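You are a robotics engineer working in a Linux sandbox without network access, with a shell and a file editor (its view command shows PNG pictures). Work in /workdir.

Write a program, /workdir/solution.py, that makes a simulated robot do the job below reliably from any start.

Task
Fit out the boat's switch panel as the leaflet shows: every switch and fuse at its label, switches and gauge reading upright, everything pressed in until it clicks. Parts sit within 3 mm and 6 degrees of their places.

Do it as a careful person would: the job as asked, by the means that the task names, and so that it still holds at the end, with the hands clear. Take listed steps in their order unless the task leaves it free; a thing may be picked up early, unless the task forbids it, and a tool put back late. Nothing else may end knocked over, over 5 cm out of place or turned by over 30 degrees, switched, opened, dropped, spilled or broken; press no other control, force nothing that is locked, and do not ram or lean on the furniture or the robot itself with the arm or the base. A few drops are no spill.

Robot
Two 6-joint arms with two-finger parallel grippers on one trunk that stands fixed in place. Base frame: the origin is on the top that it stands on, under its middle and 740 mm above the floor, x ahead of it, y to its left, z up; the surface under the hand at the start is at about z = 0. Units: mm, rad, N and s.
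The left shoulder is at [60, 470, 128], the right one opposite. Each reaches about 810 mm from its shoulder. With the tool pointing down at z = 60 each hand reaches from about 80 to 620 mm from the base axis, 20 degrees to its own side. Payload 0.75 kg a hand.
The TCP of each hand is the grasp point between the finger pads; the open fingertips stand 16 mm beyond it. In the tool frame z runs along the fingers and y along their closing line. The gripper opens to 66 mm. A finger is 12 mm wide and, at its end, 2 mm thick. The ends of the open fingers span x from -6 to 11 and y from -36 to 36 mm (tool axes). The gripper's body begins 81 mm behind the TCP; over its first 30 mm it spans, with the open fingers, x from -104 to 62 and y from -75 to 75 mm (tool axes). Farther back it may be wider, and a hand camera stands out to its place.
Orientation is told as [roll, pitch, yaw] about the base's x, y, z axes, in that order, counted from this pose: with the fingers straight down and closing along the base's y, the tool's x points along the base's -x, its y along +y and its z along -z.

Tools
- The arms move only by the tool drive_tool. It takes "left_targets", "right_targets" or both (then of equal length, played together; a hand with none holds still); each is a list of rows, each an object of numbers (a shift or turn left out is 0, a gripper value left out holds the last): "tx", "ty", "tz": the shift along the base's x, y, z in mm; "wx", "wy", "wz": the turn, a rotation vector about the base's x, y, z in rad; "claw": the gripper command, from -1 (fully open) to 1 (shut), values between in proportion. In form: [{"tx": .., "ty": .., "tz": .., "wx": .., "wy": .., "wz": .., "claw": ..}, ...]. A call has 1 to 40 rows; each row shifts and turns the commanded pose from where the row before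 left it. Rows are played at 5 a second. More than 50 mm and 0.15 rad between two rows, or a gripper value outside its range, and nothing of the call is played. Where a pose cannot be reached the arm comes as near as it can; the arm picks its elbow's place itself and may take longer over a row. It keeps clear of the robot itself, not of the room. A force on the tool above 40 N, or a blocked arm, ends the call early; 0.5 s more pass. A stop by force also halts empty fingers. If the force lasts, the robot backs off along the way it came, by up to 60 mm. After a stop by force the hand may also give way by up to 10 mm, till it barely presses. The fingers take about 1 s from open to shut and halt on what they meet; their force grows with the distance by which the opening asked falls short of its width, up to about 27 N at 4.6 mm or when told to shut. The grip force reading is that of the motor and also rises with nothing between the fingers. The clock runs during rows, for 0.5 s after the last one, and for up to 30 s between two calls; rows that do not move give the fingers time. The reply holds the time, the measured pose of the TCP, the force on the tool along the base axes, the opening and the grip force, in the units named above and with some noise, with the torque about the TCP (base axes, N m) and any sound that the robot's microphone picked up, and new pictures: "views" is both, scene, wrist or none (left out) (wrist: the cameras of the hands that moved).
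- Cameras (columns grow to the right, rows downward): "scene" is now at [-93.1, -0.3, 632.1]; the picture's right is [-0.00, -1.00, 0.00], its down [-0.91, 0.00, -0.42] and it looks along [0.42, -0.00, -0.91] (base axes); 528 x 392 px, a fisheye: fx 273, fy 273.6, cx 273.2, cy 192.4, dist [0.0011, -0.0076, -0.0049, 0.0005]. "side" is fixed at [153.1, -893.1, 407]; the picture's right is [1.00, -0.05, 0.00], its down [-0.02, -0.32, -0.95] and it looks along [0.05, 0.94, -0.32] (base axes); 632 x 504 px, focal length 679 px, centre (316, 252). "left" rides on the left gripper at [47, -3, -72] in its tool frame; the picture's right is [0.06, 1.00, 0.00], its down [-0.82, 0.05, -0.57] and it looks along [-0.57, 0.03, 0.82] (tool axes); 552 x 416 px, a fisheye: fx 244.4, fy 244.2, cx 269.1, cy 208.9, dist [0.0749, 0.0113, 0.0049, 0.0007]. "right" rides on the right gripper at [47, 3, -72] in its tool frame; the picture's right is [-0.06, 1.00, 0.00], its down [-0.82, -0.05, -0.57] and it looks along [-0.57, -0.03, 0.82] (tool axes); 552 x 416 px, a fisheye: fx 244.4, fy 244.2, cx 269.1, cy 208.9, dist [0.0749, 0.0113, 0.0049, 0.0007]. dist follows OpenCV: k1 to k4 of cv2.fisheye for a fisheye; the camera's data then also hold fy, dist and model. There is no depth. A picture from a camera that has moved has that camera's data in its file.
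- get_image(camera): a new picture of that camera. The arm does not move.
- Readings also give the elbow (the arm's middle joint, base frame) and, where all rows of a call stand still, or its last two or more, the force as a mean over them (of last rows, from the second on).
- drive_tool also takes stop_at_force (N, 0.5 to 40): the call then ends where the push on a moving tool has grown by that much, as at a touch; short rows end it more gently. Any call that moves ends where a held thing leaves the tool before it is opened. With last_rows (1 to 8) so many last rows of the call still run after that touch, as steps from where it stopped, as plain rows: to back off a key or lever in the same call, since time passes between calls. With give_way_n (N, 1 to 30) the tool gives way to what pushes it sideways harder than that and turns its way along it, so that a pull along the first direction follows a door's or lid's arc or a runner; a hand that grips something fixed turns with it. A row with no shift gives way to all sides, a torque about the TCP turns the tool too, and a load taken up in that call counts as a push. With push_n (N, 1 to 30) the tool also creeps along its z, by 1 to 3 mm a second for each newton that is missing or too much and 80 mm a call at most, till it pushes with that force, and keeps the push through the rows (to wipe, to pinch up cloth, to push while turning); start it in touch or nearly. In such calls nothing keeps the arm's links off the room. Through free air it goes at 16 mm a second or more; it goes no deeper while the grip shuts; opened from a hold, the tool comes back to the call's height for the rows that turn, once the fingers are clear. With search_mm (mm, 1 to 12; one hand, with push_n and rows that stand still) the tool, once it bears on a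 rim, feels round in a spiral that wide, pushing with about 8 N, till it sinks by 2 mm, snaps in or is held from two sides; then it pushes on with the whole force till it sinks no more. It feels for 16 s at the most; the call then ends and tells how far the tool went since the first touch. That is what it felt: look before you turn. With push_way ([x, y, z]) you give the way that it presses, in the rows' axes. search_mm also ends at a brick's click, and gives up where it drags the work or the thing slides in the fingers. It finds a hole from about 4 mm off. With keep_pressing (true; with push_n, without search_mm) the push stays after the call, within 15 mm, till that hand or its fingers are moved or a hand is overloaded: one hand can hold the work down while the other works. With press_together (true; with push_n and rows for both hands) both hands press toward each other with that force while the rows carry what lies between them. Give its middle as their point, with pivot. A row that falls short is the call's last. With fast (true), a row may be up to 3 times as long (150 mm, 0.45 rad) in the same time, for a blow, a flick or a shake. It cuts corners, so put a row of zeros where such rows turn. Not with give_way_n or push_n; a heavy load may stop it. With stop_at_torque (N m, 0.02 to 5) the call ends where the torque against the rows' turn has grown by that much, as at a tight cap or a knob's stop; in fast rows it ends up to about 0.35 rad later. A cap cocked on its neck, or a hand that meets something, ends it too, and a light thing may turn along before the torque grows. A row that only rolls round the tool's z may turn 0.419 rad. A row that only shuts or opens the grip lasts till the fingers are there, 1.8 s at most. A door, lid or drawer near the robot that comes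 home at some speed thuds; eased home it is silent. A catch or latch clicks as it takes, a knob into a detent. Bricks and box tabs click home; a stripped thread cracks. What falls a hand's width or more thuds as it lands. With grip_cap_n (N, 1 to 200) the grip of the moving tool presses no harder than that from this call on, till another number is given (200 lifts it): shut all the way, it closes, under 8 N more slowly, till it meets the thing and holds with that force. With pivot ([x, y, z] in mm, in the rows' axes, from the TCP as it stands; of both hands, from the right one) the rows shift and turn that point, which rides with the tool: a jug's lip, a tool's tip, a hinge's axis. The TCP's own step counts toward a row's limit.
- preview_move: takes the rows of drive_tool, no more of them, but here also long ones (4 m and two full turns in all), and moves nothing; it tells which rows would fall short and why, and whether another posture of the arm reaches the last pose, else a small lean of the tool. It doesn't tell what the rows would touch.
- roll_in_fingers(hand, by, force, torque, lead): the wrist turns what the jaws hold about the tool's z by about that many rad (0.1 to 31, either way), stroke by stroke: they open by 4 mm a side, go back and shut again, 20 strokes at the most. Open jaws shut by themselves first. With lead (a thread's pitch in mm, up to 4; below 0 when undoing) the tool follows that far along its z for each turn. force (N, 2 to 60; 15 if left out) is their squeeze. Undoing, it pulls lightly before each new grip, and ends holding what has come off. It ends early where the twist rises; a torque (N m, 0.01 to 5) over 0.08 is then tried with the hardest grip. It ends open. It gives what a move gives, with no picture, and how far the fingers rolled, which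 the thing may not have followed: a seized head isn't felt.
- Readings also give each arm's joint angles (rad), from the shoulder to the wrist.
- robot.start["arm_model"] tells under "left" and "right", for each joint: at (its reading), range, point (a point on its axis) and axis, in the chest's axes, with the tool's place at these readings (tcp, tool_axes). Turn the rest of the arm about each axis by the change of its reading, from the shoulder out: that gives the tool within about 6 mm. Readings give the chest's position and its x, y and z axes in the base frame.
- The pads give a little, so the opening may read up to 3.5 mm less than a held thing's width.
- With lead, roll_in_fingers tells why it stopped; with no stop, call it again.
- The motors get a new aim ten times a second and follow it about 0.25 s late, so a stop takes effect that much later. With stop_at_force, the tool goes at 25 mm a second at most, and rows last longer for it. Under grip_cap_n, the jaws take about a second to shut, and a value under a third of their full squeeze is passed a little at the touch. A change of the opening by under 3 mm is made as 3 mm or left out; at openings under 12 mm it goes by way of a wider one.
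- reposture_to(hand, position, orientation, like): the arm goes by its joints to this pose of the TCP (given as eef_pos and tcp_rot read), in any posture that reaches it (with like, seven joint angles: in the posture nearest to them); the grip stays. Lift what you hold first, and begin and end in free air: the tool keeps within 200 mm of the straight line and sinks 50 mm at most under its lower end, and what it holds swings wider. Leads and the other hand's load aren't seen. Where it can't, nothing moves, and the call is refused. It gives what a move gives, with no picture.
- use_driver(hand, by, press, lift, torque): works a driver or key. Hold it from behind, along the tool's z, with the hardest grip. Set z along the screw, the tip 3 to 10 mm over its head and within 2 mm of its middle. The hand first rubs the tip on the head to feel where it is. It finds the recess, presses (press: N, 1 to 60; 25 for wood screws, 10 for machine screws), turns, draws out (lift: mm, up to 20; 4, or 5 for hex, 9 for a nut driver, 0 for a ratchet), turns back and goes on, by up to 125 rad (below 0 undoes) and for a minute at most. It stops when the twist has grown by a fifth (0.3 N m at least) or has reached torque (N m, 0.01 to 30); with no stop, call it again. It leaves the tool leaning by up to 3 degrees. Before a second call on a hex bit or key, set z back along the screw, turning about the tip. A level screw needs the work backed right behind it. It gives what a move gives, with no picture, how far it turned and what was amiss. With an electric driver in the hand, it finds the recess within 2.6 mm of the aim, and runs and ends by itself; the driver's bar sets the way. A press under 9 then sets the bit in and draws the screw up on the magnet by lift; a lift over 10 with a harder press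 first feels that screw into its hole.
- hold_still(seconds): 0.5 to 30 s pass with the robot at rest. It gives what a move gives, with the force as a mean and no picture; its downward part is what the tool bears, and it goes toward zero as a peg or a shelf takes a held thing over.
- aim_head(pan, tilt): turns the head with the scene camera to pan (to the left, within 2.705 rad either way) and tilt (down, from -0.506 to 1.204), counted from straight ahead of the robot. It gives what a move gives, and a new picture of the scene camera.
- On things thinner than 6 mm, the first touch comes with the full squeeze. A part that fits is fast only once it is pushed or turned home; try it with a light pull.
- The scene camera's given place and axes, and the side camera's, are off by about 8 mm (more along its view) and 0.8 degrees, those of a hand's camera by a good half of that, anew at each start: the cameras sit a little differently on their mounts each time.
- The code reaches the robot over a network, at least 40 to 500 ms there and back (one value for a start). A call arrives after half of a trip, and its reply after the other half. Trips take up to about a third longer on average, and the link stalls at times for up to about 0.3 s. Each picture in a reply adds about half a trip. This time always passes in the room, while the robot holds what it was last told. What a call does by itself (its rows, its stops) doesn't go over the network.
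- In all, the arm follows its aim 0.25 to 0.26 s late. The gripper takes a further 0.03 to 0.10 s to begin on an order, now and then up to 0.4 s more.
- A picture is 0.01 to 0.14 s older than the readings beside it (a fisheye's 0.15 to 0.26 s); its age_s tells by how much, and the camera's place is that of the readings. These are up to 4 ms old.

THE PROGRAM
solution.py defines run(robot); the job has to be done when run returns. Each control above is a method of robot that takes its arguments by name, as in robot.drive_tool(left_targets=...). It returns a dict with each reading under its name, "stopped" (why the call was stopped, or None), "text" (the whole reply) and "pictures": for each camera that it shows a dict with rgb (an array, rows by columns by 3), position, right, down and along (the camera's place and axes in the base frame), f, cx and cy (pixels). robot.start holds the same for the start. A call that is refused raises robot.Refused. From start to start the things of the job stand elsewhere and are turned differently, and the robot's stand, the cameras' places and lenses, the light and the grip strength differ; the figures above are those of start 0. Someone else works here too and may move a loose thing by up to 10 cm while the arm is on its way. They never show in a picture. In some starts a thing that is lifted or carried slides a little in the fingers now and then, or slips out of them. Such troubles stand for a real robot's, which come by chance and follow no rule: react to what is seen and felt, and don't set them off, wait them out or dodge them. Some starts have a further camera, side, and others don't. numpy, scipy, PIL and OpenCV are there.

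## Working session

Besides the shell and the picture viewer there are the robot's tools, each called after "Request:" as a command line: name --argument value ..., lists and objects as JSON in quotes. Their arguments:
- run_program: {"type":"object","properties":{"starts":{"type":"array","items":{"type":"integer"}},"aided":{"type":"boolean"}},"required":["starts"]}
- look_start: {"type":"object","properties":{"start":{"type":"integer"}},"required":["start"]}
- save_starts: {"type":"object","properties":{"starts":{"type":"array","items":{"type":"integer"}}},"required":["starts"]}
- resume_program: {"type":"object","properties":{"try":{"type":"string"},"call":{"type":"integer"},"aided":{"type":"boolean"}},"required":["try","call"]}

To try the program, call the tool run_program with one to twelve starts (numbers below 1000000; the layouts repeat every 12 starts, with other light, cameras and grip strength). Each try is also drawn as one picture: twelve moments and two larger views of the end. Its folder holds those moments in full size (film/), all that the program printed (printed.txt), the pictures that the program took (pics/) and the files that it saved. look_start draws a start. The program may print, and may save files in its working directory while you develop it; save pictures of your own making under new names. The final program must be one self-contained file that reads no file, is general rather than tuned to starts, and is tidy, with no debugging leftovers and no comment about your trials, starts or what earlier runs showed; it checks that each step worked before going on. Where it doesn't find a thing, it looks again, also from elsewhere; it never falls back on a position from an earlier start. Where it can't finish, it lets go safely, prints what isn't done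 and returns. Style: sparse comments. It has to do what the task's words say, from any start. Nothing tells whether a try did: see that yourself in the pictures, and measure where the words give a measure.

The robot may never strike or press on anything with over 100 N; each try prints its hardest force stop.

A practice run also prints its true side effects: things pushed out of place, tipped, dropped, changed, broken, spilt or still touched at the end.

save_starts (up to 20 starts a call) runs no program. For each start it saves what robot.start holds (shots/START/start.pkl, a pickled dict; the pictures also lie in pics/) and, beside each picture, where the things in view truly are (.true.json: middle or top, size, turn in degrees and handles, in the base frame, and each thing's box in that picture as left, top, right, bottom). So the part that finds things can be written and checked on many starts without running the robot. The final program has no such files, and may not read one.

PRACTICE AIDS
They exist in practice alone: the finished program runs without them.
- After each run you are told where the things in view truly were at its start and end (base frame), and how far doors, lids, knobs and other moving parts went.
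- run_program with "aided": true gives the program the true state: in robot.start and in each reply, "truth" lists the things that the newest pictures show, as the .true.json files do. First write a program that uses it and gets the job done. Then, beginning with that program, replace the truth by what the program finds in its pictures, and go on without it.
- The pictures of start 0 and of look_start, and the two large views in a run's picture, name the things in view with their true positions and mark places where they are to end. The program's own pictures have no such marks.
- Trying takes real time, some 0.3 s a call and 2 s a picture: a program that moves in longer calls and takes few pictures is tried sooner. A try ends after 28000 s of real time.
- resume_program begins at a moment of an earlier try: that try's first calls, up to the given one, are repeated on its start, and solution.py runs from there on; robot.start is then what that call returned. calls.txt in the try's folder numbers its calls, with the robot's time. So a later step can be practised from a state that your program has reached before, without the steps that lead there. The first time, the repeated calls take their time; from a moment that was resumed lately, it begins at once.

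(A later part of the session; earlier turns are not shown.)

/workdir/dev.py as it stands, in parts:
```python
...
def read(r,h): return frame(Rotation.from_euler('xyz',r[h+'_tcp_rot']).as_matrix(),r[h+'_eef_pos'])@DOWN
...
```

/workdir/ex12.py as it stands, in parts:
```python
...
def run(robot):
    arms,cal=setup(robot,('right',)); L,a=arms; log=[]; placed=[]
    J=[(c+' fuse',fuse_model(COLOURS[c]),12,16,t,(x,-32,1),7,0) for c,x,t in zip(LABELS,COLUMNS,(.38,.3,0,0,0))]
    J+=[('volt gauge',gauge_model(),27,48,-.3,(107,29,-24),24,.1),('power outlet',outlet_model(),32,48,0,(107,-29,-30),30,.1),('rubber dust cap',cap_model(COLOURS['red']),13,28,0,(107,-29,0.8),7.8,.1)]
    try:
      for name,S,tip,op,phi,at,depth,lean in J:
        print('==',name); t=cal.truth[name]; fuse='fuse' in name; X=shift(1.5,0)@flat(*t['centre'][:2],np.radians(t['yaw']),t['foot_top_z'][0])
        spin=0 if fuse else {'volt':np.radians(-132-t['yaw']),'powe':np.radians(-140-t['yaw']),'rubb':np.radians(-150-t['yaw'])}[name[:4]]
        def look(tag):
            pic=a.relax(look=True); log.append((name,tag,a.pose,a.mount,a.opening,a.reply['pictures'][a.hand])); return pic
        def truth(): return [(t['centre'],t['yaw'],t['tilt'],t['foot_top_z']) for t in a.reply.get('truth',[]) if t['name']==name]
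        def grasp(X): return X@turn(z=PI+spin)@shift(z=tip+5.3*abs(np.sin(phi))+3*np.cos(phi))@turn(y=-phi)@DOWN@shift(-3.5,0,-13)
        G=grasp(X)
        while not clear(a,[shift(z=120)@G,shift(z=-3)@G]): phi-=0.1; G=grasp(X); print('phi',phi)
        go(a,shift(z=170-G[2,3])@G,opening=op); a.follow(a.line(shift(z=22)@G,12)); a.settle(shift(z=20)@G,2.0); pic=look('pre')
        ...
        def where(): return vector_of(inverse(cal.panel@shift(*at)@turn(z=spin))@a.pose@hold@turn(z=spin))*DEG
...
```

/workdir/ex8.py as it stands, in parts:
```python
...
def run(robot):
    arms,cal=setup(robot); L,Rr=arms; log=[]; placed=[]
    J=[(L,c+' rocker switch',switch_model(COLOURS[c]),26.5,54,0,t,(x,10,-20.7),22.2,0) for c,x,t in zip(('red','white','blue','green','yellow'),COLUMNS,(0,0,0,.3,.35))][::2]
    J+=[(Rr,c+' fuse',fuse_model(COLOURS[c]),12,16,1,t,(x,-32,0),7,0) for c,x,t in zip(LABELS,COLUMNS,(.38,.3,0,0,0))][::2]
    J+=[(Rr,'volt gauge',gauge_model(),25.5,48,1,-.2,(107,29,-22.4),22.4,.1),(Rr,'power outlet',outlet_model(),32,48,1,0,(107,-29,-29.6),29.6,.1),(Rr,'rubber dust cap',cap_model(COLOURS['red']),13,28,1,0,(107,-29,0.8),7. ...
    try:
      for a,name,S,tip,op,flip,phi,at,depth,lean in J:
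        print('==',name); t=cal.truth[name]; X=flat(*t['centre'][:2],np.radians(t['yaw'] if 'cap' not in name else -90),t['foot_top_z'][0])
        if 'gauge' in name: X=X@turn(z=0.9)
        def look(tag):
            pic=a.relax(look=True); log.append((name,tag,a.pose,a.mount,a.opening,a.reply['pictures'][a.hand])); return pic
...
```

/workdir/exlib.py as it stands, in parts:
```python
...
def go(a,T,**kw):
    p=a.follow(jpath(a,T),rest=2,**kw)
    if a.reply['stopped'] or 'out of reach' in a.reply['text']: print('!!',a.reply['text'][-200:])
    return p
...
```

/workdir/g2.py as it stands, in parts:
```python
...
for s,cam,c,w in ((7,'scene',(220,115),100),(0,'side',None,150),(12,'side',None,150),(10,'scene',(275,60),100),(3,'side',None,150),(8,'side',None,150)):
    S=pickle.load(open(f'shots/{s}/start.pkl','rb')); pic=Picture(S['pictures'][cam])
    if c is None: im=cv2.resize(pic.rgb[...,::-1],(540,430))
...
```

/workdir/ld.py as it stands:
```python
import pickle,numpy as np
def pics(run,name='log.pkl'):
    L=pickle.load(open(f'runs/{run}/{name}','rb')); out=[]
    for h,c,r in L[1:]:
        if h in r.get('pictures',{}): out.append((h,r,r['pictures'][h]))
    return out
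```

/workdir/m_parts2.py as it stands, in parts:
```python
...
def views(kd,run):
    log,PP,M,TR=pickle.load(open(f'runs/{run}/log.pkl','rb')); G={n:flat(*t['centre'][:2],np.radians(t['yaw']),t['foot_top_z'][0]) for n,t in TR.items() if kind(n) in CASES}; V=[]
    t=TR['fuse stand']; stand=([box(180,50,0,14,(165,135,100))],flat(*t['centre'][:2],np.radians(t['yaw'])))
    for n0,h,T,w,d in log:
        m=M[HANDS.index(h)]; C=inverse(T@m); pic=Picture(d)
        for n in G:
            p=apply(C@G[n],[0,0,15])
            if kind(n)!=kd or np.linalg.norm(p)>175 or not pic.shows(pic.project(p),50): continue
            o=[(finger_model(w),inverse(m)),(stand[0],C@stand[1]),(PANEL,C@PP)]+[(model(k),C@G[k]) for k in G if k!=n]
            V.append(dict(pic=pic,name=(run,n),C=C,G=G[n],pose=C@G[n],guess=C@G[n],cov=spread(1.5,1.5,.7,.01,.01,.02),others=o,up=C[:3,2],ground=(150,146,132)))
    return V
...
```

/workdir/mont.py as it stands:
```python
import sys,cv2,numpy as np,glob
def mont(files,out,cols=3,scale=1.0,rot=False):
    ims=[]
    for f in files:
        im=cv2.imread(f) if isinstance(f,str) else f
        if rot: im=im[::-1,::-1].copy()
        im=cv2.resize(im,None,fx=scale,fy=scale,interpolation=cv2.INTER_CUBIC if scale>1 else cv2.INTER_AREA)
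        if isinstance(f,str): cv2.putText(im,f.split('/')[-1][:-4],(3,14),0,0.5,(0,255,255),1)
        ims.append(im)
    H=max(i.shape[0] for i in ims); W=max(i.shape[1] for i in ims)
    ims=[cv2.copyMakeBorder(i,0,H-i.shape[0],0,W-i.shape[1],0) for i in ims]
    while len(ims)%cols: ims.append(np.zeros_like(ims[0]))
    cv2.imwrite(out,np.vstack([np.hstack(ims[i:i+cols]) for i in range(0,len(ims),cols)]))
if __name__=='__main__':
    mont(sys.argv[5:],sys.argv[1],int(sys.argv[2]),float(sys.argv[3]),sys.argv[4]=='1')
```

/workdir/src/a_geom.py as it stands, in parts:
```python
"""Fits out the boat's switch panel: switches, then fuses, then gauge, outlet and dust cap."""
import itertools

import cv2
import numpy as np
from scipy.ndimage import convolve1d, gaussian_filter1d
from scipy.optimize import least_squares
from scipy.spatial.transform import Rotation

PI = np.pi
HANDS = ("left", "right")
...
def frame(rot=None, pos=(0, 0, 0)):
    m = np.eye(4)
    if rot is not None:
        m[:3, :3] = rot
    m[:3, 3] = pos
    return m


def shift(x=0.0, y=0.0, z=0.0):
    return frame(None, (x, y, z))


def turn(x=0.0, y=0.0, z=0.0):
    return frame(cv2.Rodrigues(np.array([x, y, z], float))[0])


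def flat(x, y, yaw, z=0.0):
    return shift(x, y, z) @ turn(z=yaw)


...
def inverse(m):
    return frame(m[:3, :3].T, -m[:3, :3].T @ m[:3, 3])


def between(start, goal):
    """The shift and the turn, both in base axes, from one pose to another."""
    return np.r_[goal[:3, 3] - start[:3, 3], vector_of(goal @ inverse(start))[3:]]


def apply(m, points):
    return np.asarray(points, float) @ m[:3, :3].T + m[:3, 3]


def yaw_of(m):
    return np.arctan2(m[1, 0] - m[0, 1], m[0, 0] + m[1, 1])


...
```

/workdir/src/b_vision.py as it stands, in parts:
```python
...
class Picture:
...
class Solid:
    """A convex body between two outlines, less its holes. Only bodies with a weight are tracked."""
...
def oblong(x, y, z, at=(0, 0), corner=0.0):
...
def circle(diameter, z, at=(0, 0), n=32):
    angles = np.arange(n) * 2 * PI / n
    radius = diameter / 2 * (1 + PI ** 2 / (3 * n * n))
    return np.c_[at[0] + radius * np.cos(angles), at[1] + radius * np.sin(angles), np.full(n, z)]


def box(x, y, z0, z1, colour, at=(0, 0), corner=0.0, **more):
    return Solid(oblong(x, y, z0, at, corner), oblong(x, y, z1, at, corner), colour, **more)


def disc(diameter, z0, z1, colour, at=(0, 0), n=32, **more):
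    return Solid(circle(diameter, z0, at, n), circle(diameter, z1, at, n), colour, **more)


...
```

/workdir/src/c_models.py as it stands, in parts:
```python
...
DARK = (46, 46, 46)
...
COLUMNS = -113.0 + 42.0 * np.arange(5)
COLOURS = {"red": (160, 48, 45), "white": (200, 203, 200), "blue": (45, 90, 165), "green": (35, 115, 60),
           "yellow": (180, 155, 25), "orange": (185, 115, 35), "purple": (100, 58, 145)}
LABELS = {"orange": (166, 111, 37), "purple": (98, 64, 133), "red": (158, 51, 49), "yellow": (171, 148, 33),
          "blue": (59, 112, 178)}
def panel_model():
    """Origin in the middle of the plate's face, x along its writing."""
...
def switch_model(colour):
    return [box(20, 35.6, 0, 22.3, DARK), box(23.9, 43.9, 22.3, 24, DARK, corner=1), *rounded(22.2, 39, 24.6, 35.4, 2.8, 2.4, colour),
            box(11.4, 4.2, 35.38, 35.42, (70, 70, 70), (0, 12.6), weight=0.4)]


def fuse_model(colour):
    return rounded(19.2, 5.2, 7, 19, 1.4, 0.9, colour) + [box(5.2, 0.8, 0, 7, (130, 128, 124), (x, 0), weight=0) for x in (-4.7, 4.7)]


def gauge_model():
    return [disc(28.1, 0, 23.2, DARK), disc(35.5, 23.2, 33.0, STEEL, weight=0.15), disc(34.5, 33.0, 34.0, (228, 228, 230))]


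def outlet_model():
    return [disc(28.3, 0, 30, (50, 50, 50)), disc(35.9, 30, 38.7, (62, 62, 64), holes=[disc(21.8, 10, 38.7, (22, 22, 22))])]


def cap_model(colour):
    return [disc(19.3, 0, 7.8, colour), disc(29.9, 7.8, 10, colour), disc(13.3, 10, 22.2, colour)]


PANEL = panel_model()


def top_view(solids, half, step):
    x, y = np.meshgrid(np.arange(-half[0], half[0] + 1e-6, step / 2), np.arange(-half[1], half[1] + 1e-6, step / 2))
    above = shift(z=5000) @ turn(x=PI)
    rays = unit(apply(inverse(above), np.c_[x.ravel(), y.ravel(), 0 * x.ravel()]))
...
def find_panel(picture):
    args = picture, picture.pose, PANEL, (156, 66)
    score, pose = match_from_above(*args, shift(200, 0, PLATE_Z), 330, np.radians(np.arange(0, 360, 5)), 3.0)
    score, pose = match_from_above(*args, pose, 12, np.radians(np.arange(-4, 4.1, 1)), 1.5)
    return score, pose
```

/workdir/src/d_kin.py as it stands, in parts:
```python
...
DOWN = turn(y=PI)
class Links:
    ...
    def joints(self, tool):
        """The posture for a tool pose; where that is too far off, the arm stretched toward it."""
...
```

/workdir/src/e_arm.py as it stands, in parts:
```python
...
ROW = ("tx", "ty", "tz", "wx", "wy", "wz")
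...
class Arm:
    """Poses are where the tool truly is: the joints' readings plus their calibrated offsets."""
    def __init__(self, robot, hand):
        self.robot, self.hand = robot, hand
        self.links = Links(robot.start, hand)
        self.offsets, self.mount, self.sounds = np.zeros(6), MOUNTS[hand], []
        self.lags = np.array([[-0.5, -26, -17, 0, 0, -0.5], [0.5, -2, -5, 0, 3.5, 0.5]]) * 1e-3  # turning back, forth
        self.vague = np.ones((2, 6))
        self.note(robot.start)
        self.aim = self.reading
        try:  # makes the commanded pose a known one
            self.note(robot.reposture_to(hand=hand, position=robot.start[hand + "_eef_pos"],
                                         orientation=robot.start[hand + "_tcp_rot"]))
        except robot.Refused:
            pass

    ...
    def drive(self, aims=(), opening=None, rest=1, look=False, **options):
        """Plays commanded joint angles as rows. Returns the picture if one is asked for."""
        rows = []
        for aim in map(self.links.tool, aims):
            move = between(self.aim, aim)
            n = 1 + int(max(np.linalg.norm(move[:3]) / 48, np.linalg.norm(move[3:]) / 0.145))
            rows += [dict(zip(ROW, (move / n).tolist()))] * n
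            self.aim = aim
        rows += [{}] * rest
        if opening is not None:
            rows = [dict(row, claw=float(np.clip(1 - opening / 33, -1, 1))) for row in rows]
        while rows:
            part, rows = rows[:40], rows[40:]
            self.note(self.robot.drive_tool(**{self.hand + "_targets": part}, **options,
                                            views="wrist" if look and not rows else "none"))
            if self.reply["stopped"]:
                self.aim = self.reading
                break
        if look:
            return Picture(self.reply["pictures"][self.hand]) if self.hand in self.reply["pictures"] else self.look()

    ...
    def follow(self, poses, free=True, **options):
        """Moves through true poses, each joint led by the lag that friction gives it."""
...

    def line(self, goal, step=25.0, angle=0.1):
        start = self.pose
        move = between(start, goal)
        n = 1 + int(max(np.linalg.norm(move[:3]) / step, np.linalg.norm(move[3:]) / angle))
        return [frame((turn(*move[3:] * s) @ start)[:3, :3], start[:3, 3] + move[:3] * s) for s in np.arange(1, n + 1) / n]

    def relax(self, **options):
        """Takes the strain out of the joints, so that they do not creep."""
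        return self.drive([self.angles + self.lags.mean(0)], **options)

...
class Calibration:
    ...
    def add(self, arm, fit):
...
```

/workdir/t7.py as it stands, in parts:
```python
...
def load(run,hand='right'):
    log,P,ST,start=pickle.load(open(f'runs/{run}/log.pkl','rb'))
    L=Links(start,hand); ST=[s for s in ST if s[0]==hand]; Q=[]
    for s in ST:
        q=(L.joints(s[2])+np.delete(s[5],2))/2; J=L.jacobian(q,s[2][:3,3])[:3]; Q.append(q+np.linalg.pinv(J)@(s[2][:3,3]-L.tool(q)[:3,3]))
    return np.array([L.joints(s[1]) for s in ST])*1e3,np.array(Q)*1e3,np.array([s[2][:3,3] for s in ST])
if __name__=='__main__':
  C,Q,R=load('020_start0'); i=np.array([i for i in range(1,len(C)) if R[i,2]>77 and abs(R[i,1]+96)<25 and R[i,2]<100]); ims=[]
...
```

View /workdir/v/leaf.png

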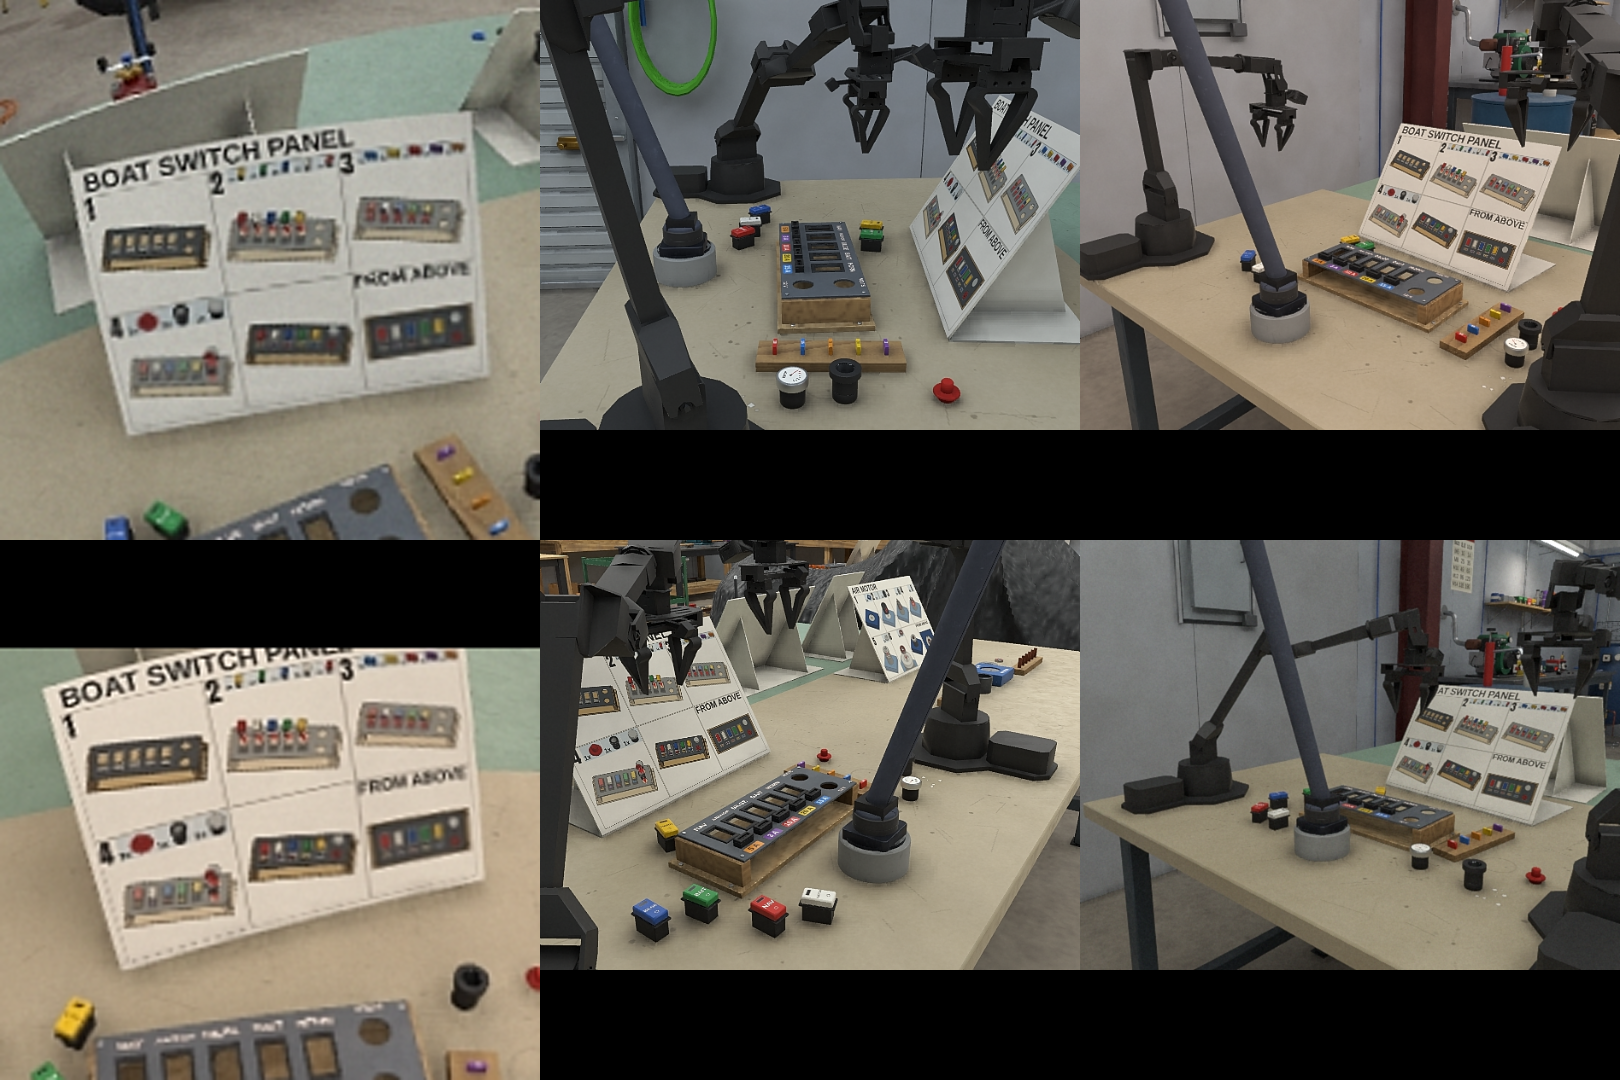

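```bash
cd /workdir && cat > src/f_parts.py <<'E'


# ---------------------------------------------------------------- the parts and the room around them

PAD = np.array([3.5, 0, 13])  # where the fingers grip, in the tool's frame
Grip = namedtuple("Grip", "pose width angle slant by_head")


class Part:
    """Its frame lies under its middle, z up and y toward the top of its writing."""

    head = body = ()  # widths across y and x, and the height that the fingertips go to
    depth = 0.0  # above its seat where it starts to enter
    lean = 0.0  # on entering
    round = marked = False
    lying = ()  # turns that bring it to rest on a side

    def __init__(self, name, colour, solids, seat):
        self.name, self.colour, self.solids, self.seat = name, colour, solids, shift(*seat)
        self.corners = np.vstack([solid.corners for solid in solids])
        self.size = np.ptp(self.corners, axis=0)
        self.pose, self.seated, self.grips = None, False, []
        for (*widths, tip), way in ((self.head, 1), (self.body, -1)):
            for k, slant in itertools.product(range(0, 24, 1 if self.round else 6), np.arange(-1.2, 1.21, 0.1)):
                pad = shift(z=tip + way * (5.3 * abs(np.sin(slant)) + 3 * np.cos(slant))) @ turn(y=PI * (way < 0) - slant)
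                self.grips.append(Grip(turn(z=k * PI / 12) @ pad @ DOWN @ shift(*-PAD), widths[k % 12 > 0], k * PI / 12,
                                       slant, way > 0))

    def resting(self, tilt):
        """The pose in which it rests with a given tilt, its middle over the origin."""
        x, y, _ = apply(tilt, (0, 0, self.size[2] / 2))
        return shift(-x, -y, -apply(tilt, self.corners)[:, 2].min()) @ tilt

    def rests(self):
        return [self.resting(tilt) for tilt in (np.eye(4), *self.lying, turn(y=PI))]

    def seats(self):
        """The poses on the panel that count as its place."""
        return [self.seat @ turn(z=k * PI / 12) for k in range(24 if self.round and not self.marked else 1)]

    def middle(self):
        return apply(self.pose, (0, 0, self.size[2] / 2))

    def block(self, pose):
        return pose @ shift(z=self.size[2] / 2), self.size / 2, self.size[0] / 2 * self.round


class Switch(Part):
    head, body, depth, marked = (39, 22.2, 26.5), (35.6, 20, 14), 21.5, True
    lying = turn(y=1.48), turn(y=-1.48), turn(x=1.38), turn(x=-1.38)


class Fuse(Part):
    head, body, depth = (5.2, 19.2, 12), (5.2, 19.2, 15), 7.0
    lying = (turn(x=PI / 2),)

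    def seats(self):
        return [self.seat, self.seat @ turn(z=PI)]


class Gauge(Part):
    head, body, depth, lean, round, marked = (35.5, 35.5, 27), (28.1, 28.1, 15), 24.0, 0.1, True, True
    lying = (turn(y=1.41),)


class Outlet(Part):
    head, body, depth, lean, round = (35.9, 35.9, 32), (28.3, 28.3, 15), 30.0, 0.1, True
    lying = (turn(y=1.445),)


class Cap(Part):
    head, body, depth, lean, round = (13.3, 13.3, 13), (19.3, 19.3, 6), 7.8, 0.1, True
    lying = turn(y=0.97), turn(y=2.17)


def parts_list():
    """In the leaflet's order."""
    parts = [Switch(f"{colour} switch", COLOURS[colour], switch_model(COLOURS[colour]), (x, 10, -20))
             for colour, x in zip(("red", "white", "blue", "green", "yellow"), COLUMNS)]
    parts += [Fuse(f"{colour} fuse", COLOURS[colour], fuse_model(COLOURS[colour]), (x, -32, 1))
              for colour, x in zip(LABELS, COLUMNS)]
    return parts + [Gauge("gauge", COLOURS["white"], gauge_model(), (107, 29, -24)),
                    Outlet("outlet", DARK, outlet_model(), (107, -29, -30)),
                    Cap("dust cap", COLOURS["red"], cap_model(COLOURS["red"]), (107, -29, 0.8))]


def hand_points(opening):
    """Points on the gripper's skin, in the tool's frame."""
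    points = []
    for t, side in itertools.product((0, 0.05, 0.1, 0.16, 0.23, 0.3, 0.4, 0.5, 0.65, 0.8, 1), (1, -1)):
        xs, z = np.linspace(-1.6 - 27 * t, 9.1 + 16 * t, 5), 16 - 72 * t
        points += [(x, side * (opening / 2 + 1.5 + 35 * t), z) for x in xs]
        points += [(x, side * (opening / 2 + 7 * t), z) for x in xs[::4]]
    for xs, ys, zs in (((-36, 36, 4), (-79, 79, 9), (-78, -112)), ((40, 66, 2), (-16, 16, 3), (-66, -95)),
                       ((-108, -50, 4), (-30, 30, 3), (-81, -160)), ((-35, 35, 2), (-35, 35, 2), (-160, -230))):
        points += itertools.product(np.linspace(*xs), np.linspace(*ys), zs)
    return np.array(points)


class Room:
    """Where everything is, as far as it has been seen."""

    def __init__(self):
        self.parts = parts_list()
        self.panel = self.stand = self.leaflet = None

    def blocks(self, without=None):
        """Obstacles as pose, half size and corner radius."""
        blocks = [(shift(z=-50), (2000, 2000, 50), 0), (np.eye(4), (52, 52, 100), 52), (turn(y=-0.25), (40, 40, 700), 40),
                  (self.panel @ shift(z=-24), (148.5, 60, 24), 0), (self.panel @ shift(z=-45), (160, 64, 3), 0),
                  (self.panel @ shift(-29, -32, 5), (98, 6.6, 5), 0)]
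        if self.stand is not None:
            blocks.append((self.stand @ shift(z=7), (90, 25, 7), 0))
        if self.leaflet is not None:
            blocks.append((self.leaflet @ LEANING @ shift(0, 148, -60), (220, 160, 70), 0))
        return blocks + [part.block(part.pose) for part in self.parts if part.pose is not None and part is not without]

    def gaps(self, poses, points, without=None):
        """For each pose and obstacle, how near the points come to it."""
        poses, gaps = np.asarray(poses), []
        cloud = (points @ poses[:, :3, :3].transpose(0, 2, 1) + poses[:, None, :3, 3]).astype(np.float32)
        for pose, half, corner in self.blocks(without):
            out = np.abs((cloud - pose[:3, 3]) @ pose[:3, :3]) - half + (corner, corner, 0)
            side = np.linalg.norm(np.maximum(out[..., :2], 0), axis=-1) + np.minimum(out[..., :2].max(-1), 0) - corner
            up = out[..., 2]
            gaps.append((np.hypot(np.maximum(side, 0), np.maximum(up, 0)) + np.minimum(np.maximum(side, up), 0)).min(1))
        return np.array(gaps).T

    def things(self, camera, without=None):
        """What a camera should see, for rendering."""
        known = [(PANEL, self.panel), (STAND, self.stand), (LEAFLET, self.leaflet), (POLE, np.eye(4))]
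        known += [(part.solids, part.pose) for part in self.parts if part is not without]
        return [(solids, inverse(camera) @ pose) for solids, pose in known if pose is not None]
E
python3 - <<'E'
import re
p='/workdir/src/a_geom.py'; s=open(p).read(); s=s.replace("import itertools\n","import itertools\nfrom collections import namedtuple\n").replace("from scipy.optimize import least_squares\n",""); open(p,'w').write(s)
p='/workdir/src/c_models.py'; s=open(p).read()
s=s.replace("PANEL = panel_model()\n",'''PANEL = panel_model()
STAND = [box(180, 50, 0, 14, (165, 130, 90), side=(140, 105, 70))]
POLE = [disc(88, 0, 50, (150, 150, 150), n=16), Solid(circle(62, 50, n=12), circle(44, 560, (-130, 0), 12), (62, 65, 80))]
LEANING = turn(x=1.1)
LEAFLET = [Solid(*(apply(LEANING, oblong(420, 297, z, (0, 148.5))) for z in (-2, 0)), (205, 203, 198))]
''')
open(p,'w').write(s)
E
cat > src/g_plan.py <<'E'


# ---------------------------------------------------------------- choosing grips and ways

Plan = namedtuple("Plan", "arm grip opening goal to_seat")


def raised(pose, height):
    return shift(z=max(0, height - pose[2, 3])) @ pose


def sweep(arm, start, goal):
    """Poses from start to goal with the joints turning evenly, never below the straight line."""
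    first, last = arm.links.joints(start), arm.links.joints(goal)
    n = 2 + int(max(np.linalg.norm(goal[:3, 3] - start[:3, 3]) / 26, np.abs(last - first).max() / 0.1))
    return [raised(arm.links.tool(first + (last - first) * s), start[2, 3] + (goal[2, 3] - start[2, 3]) * s)
            for s in np.linspace(0, 1, n + 1)[1:]]


def route(room, arm, goal, opening):
    """A way up, across and down that clears everything, as low as may be; None if there is none."""
    start, points = arm.pose, hand_points(max(opening, arm.opening))
    if arm.part:
        points = np.vstack([points, apply(arm.hold, arm.part.corners[::3])])
    for detour, height in itertools.product((False, True), (0, 70, 90, 110, 130, 150, 180, 220)):
        stops = [raised(start, height), *[arm.home] * detour, raised(goal, height)]
        across = [stops[0]] + [pose for a, b in zip(stops, stops[1:]) for pose in sweep(arm, a, b)]
        short = np.linalg.norm(goal[:2, 3] - start[:2, 3]) < 12 and np.abs(between(start, goal)[3:]).max() < 0.2
        if room.gaps(across, points, arm.part).min() > (3 if short else 14) and min(map(arm.links.slack, across[1:])) > 0:
            way = line(start, across[0], 15) + across + across[-1:] + line(across[-1], goal, 15)
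            if arm.allows(way):
                return way
    return None


def strain(arm, pose):
    """How ill a pose suits an arm, which also has to come at it from above."""
    cost = 0
    for each in (pose, shift(z=65) @ pose):
        q, slack = arm.links.joints(each), arm.links.slack(each)
        if slack < 0.07:
            return np.inf
        cost += 1.5 * max(0, 0.85 - q[2] + arm.links.crank) + 2 * max(0, 0.3 - slack)
    return cost


def crowding(room, part, poses, opening):
    """How tight it is around the fingers in each pose."""
    points = hand_points(opening)
    gaps = np.minimum(room.gaps(poses, points, part), room.gaps(shift(z=30) @ poses, points, part))
    return np.where(gaps.min(1) < 1.2, np.inf, 2.5 * np.exp(-np.maximum(gaps, 0) / 2).sum(1))


def ratings(room, arms, part, pose, grips, spare):
    """For each arm and grip, the cost of holding a part that lies in a pose."""
    tools = pose @ np.array([grip.pose for grip in grips])
    widths, costs = np.array([grip.width for grip in grips]), np.full(len(grips), np.inf)
    steep = (tools[:, 2, 2] < -np.cos(0.98)) & (np.abs(tools[:, 2, 1]) < 0.3)
    for width in set(widths[steep]):
        chosen = steep & (widths == width)
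        costs[chosen] = crowding(room, part, tools[chosen], width + spare) + 8 * np.abs(tools[chosen, 2, 1])
    return np.array([[cost + strain(arm, tool) if cost < np.inf else cost for cost, tool in zip(costs, tools)] for arm in arms])


def free_spots(room, part):
    """Clear places on the table, the best first."""
    spots = np.array([shift(x, y, 20) for x in range(60, 441, 20) for y in range(-300, 301, 20)])
    gaps = room.gaps(spots, np.zeros((1, 3)), part)[:, 1:].min(1)
    side = np.sign(apply(room.panel, part.seat[:3, 3])[1] + 1e-9)
    reach = np.linalg.norm(spots[:, :2, 3] - (60, 470 * side), axis=1)
    costs = -np.minimum(gaps, 90) + 0.25 * np.abs(reach - 360) + 0.05 * np.linalg.norm(spots[:, :2, 3] - part.pose[:2, 3], axis=1)
    chosen = []
    for k in np.argsort(costs):
        if gaps[k] > 45 and all(np.linalg.norm(spots[k, :2, 3] - other) > 70 for other in chosen):
            chosen.append(spots[k, :2, 3])
    return chosen[:5]


def goals_for(room, part):
    """Sets of poses to take a part to: its seat, failing that the table, where it can be taken anew."""
    yield [room.panel @ seat for seat in part.seats()], True
    if not isinstance(part, Fuse):
        rests = part.rests()
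        for ways in [rests[:1]] + [rests[1:-1]] * bool(part.pose[2, 2] < -0.5):
            for x, y in free_spots(room, part):
                yield [flat(x, y, yaw_of(room.panel) + k * PI / 6) @ rest for k in range(12) for rest in ways], False


def plan_for(room, arms, part):
    """The cheapest way to take a part on toward its seat."""
    spares = (14, 8, 5)
    taking = np.array([ratings(room, arms, part, part.pose, part.grips, spare) + 0.08 * (14 - spare) for spare in spares])
    usable = np.flatnonzero(np.isfinite(taking).any((0, 1)))
    for goals, to_seat in goals_for(room, part) if len(usable) else ():
        limit = 0.95 if isinstance(part, Fuse) else 0.55
        picked = [k for k in usable if not to_seat or part.grips[k].by_head and abs(part.grips[k].slant) < limit]
        if not picked:
            continue
        grips = [part.grips[k] for k in picked]
        costs = np.array([ratings(room, arms, part, goal, grips, 8) for goal in goals])
        costs += taking.min(0)[:, picked] + [1.2 * abs(grip.slant) + 1.0 * (grip.width != part.head[0]) for grip in grips]
        if not part.round:
            costs += np.array([0.4 * np.linalg.norm(between(part.pose, goal)[3:]) for goal in goals])[:, None, None]
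        refused = set()
        for g, a, k in zip(*np.unravel_index(np.argsort(costs, None), costs.shape)):
            arm, grip = arms[a], grips[k]
            if costs[g, a, k] == np.inf or len(refused) > 40:
                break
            ends = {(a, k, None): part.pose @ grip.pose, (a, k, g): goals[g] @ grip.pose}
            for key, tool in ends.items():
                if key not in refused and not arm.reaches(tool):
                    refused.add(key)
                if key in refused:
                    break
            else:
                return Plan(arm, grip, grip.width + spares[taking[:, a, picked[k]].argmin()], goals[g], to_seat)
    return None
E
python3 - <<'E'
p='/workdir/src/e_arm.py'; s=open(p).read()
old=s[s.index("    def line(self"):s.index("    def relax(")]
s=s.replace(old,'''    def go(self, goal, step=25.0, **options):
        return self.follow(line(self.pose, goal, step), **options)

    def allows(self, poses):
        """Asks the robot whether it can follow these poses."""
        last, rows = self.aim, []
        for pose in poses[::-(1 + len(poses) // 40)][::-1]:
            aim = self.links.tool(self.links.joints(pose) - self.offsets)
            rows.append(dict(zip(ROW, between(last, aim).tolist())))
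            last = aim
        try:
            return "every row is in reach" in self.robot.preview_move(**{self.hand + "_targets": rows})["text"]
        except self.robot.Refused:
            return False

    def reaches(self, pose):
        above = shift(z=65) @ pose
        return self.allows(sweep(self, raised(self.pose, 120), above) + [shift(z=30) @ pose, shift(z=-8) @ pose])

''')
s=s.replace("        self.vague = np.ones((2, 6))\n","        self.vague = np.ones((2, 6))\n        self.part = self.hold = None  # what it holds, and that part's pose in the tool's frame\n        self.side = np.sign(self.links.shoulder[1])\n        self.home = flat(250, 430 * self.side, -0.3 * self.side, 200) @ DOWN\n")
open(p,'w').write(s)
p='/workdir/src/a_geom.py'; s=open(p).read()
s=s.replace("def apply(m,",'''def line(start, goal, step=25.0, angle=0.1):
    move = between(start, goal)
    n = 1 + int(max(np.linalg.norm(move[:3]) / step, np.linalg.norm(move[3:]) / angle))
    return [frame((turn(*move[3:] * s) @ start)[:3, :3], start[:3, 3] + move[:3] * s) for s in np.arange(1, n + 1) / n]


def apply(m,''')
open(p,'w').write(s)
E
cat > p1.py <<'E'
from dev import *
import time
def truths(s):
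    T={}
    for f in glob.glob(f'shots/{s}/pics/*.true.json'):
        d=json.load(open(f))
        for t in (d if isinstance(d,list) else d.get('things',d.get('truth'))): T[t['name']]=t
    return T
def tname(p): return {'gauge':'volt gauge','outlet':'power outlet','dust cap':'rubber dust cap'}.get(p.name,p.name.replace('switch','rocker switch'))
class R:
    class Refused(Exception): pass
    def reposture_to(s,**k): raise s.Refused()
if __name__=='__main__':
  Arm.reaches=lambda s,p: np.linalg.norm((p[:3,3]-200*p[:3,2]-s.links.shoulder)[:2])>200
  for s in range(12):
    r=R(); r.start=pickle.load(open(f'shots/{s}/start.pkl','rb')); arms=[Arm(r,h) for h in HANDS]; T=truths(s); room=Room()
    room.panel=find_panel(Picture(r.start['pictures']['scene']))[1]
    P=lambda t,z=None: flat(*t['centre'][:2],np.radians(t['yaw']),t['foot_top_z'][0])
    room.stand=P(T['fuse stand'])
    if 'switch panel leaflet' in T: room.leaflet=P(T['switch panel leaflet'])@shift(y=-96.5)
    for p in room.parts:
        t=T[tname(p)]; p.pose=P(t) if t['tilt']<5 else flat(*t['centre'][:2],np.radians(t['yaw']))@p.rests()[1]
    o=[]; t0=time.time()
    for p in room.parts:
        for k in range(3):
            pl=plan_for(room,arms,p)
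            if pl is None: o.append('NONE'); break
            o.append('%s%d/%.1f/%d%s'%(pl.arm.hand[0],np.degrees(pl.grip.angle),pl.grip.slant+1e-6,pl.opening-pl.grip.width,'' if pl.to_seat else '>')); p.pose=pl.goal
            if pl.to_seat: break
    print(s,'%.0fs'%(time.time()-t0),' '.join(o))
E
export OMP_NUM_THREADS=1; python3 p1.py
```

```text
0 57s l0/0.0/14 l0/0.0/14 l0/0.0/14 l180/-0.3/14 l180/-0.4/14 r180/0.3/14 r180/0.1/14 r180/0.0/14 r180/0.0/14 r180/0.0/14 NONE r119/0.0/14 r344/0.0/14
1 89s l0/0.0/14 l0/0.0/14 l0/0.0/14 l0/0.2/14 l180/-0.4/14 r180/0.3/14 r180/0.1/14 r180/0.0/14 r180/0.0/14 r180/0.0/14 NONE NONE r90/0.0/14
2 28s l0/-0.1/14 l0/0.0/14 l0/0.0/14 l270/0.0/14 l180/-0.2/14 r0/-0.5/14 r0/-0.4/14 r0/-0.2/14 r180/0.0/14 r0/0.0/14 r0/0.0/14 r165/0.0/14 r165/0.0/14
3 61s l0/0.0/14 l0/0.0/14 l0/0.0/14 l0/0.0/14 l0/0.1/14 r180/0.4/14 r180/0.3/14 r180/0.1/14 r180/0.0/14 r180/0.0/14 r14/0.0/14 NONE r0/0.0/14
4 18s l0/0.0/14 l180/0.0/14 l90/0.0/14 l0/0.2/14 l0/0.4/14 r180/0.2/14 r180/0.0/14 r180/0.0/14 r180/0.0/14 r180/0.0/14 r0/0.0/14 r180/-0.5/14 r75/0.0/14
5 60s l0/0.0/14 l0/0.0/14 l0/-0.1/14 l0/0.0/14 l0/0.1/14 r180/0.4/14 r180/0.2/14 r180/0.0/14 r180/0.0/14 r180/0.0/14 r14/0.0/14 NONE r29/0.0/14
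6 27s r0/0.0/14 r0/0.0/14 r0/-0.2/14 r0/0.0/14 r0/0.2/14 l180/0.5/14 l180/0.3/14 l180/0.1/14 l180/0.0/14 l180/0.0/14 l195/0.0/14 l195/0.0/14 l150/0.0/14
7 26s l0/0.0/14 l0/0.0/14 l270/0.0/14 r0/-0.5/8 l180/-0.4/14 r180/0.3/14 r180/0.1/14 r180/0.0/14 r180/0.0/14 r180/0.0/14 r0/0.0/14 r180/0.0/14 r255/0.0/14
8 58s l0/0.0/14 l0/0.1/14 l0/0.0/14 l0/0.0/14 l0/0.1/14 r180/0.4/14 r180/0.2/14 r180/0.0/14 r180/0.0/14 r180/0.0/14 r195/0.0/14 r239/0.0/14 NONE
9 27s r0/0.0/14 r0/0.0/14 r0/0.0/14 r270/0.0/14 r0/0.0/14 l180/0.4/14 l180/0.3/14 l180/0.1/14 l180/0.0/14 l180/0.0/14 l195/0.0/14 l75/0.0/14 l210/0.0/14Traceback (most recent call last):
  File "/workdir/p1.py", line 22, in <module>
    t=T[tname(p)]; p.pose=P(t) if t['tilt']<5 else flat(*t['centre'][:2],np.radians(t['yaw']))@p.rests()[1]
      ~^^^^^^^^^^
KeyError: 'red fuse'
```

```bash
cd /workdir && cat > ex13.py <<'E'
def run(robot):
    arms=[Arm(robot,h) for h in HANDS]
    for a in arms: a.go(a.home)
    a=arms[1]; B=a.links.shoulder
    for z in (35,90):
      for tilt in (0,0.2,0.4):
        o=[]
        for r in (130,150,170,190,210,230):
            o.append('%d:'%r+''.join('.X'[not a.reaches(flat(B[0],B[1],0.9)@shift(r,0,z)@turn(y=tilt)@turn(z=k*PI/4+0.2)@DOWN)] for k in range(8)))
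        print(z,tilt,' '.join(o))
    for ang in (-0.5,-1.57):
      for z in (35,90):
        o=[]
        for r in (100,120,140,160,180):
            o.append('%d:'%r+''.join('.X'[not a.reaches(turn(z=ang)@shift(r,0,z)@turn(z=k*PI/4+0.2)@DOWN)] for k in range(8)))
        print('pole',ang,z,' '.join(o))
E
cat src/[a-g]_*.py ex13.py > solution.py
```

```text
(no output)
```

Request:
run_program --starts '[0]'

```text
start 0: the program ran to its end; ended at 138 s after 452 calls; force stops 0; side effects: none; picture: runs/023_start0/film.png
truly, at the start (base frame, mm): red rocker switch middle [89.0, 114.0, 18.0], turned -53.0 degrees; white rocker switch middle [100.0, 169.0, 18.0], turned -85.0 degrees; blue rocker switch middle [118.0, 238.0, 18.0], turned -56.0 degrees; green rocker switch middle [321.0, 84.0, 18.0], turned -105.0 degrees; yellow rocker switch middle [329.0, 135.0, 18.0], turned -108.0 degrees; orange fuse middle [214.0, -266.0, 17.0], turned -94.0 degrees; purple fuse middle [281.0, -271.0, 17.0], turned -94.0 degrees; red fuse middle [146.0, -262.0, 17.0], turned -94.0 degrees; yellow fuse middle [248.0, -269.0, 17.0], turned -94.0 degrees; blue fuse middle [180.0, -264.0, 17.0], turned -94.0 degrees; volt gauge middle [164.0, -344.0, 17.0], turned -104.0 degrees; power outlet middle [223.0, -339.0, 20.0], turned -101.0 degrees; rubber dust cap middle [336.0, -349.0, 12.0], turned -66.0 degrees; switch panel leaflet middle [488.0, -34.0, 133.0], turned -96.0 degrees; fuse stand middle [214.0, -266.0, 7.0], turned -4.0 degrees
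truly, at the end (base frame, mm): red rocker switch middle [89.0, 114.0, 18.0], turned -53.0 degrees; white rocker switch middle [100.0, 169.0, 18.0], turned -85.0 degrees; blue rocker switch middle [118.0, 238.0, 18.0], turned -56.0 degrees; green rocker switch middle [321.0, 84.0, 18.0], turned -105.0 degrees; yellow rocker switch middle [329.0, 135.0, 18.0], turned -108.0 degrees; orange fuse middle [214.0, -266.0, 17.0], turned -94.0 degrees; purple fuse middle [281.0, -271.0, 17.0], turned -94.0 degrees; red fuse middle [146.0, -262.0, 17.0], turned -94.0 degrees; yellow fuse middle [248.0, -269.0, 17.0], turned -94.0 degrees; blue fuse middle [180.0, -264.0, 17.0], turned -94.0 degrees; volt gauge middle [164.0, -344.0, 17.0], turned -104.0 degrees; power outlet middle [223.0, -339.0, 20.0], turned -101.0 degrees; rubber dust cap middle [336.0, -349.0, 12.0], turned -66.0 degrees; fuse stand middle [214.0, -266.0, 7.0], turned -4.0 degrees; motor rotor middle [235.0, -840.0, 50.0], turned -80.0 degrees
35 0 130:XXXXXXXX 150:.XXX.XXX 170:.XX..XX. 190:........ 210:........ 230:........
35 0.2 130:.XXX.XXX 150:.XXX.XXX 170:........ 190:........ 210:........ 230:........
35 0.4 130:.XXX.XXX 150:.XX..XX. 170:........ 190:........ 210:........ 230:........
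90 0 130:.XXX.XXX 150:.XX...X. 170:........ 190:........ 210:........ 230:........
90 0.2 130:.XXX.XXX 150:..X...X. 170:........ 190:........ 210:........ 230:........
90 0.4 130:.XXX.XXX 150:..X...X. 170:........ 190:........ 210:........ 230:........
pole -0.5 35 100:.XX.XXX. 120:....X... 140:........ 160:........ 180:........
pole -0.5 90 100:....X... 120:........ 140:........ 160:........ 180:........
pole -1.57 35 100:XXX.XXX. 120:X...X... 140:X....... 160:X....... 180:X.......
pole -1.57 90 100:X...XX.. 120:X...X... 140:X....... 160:X....... 180:X.......
```

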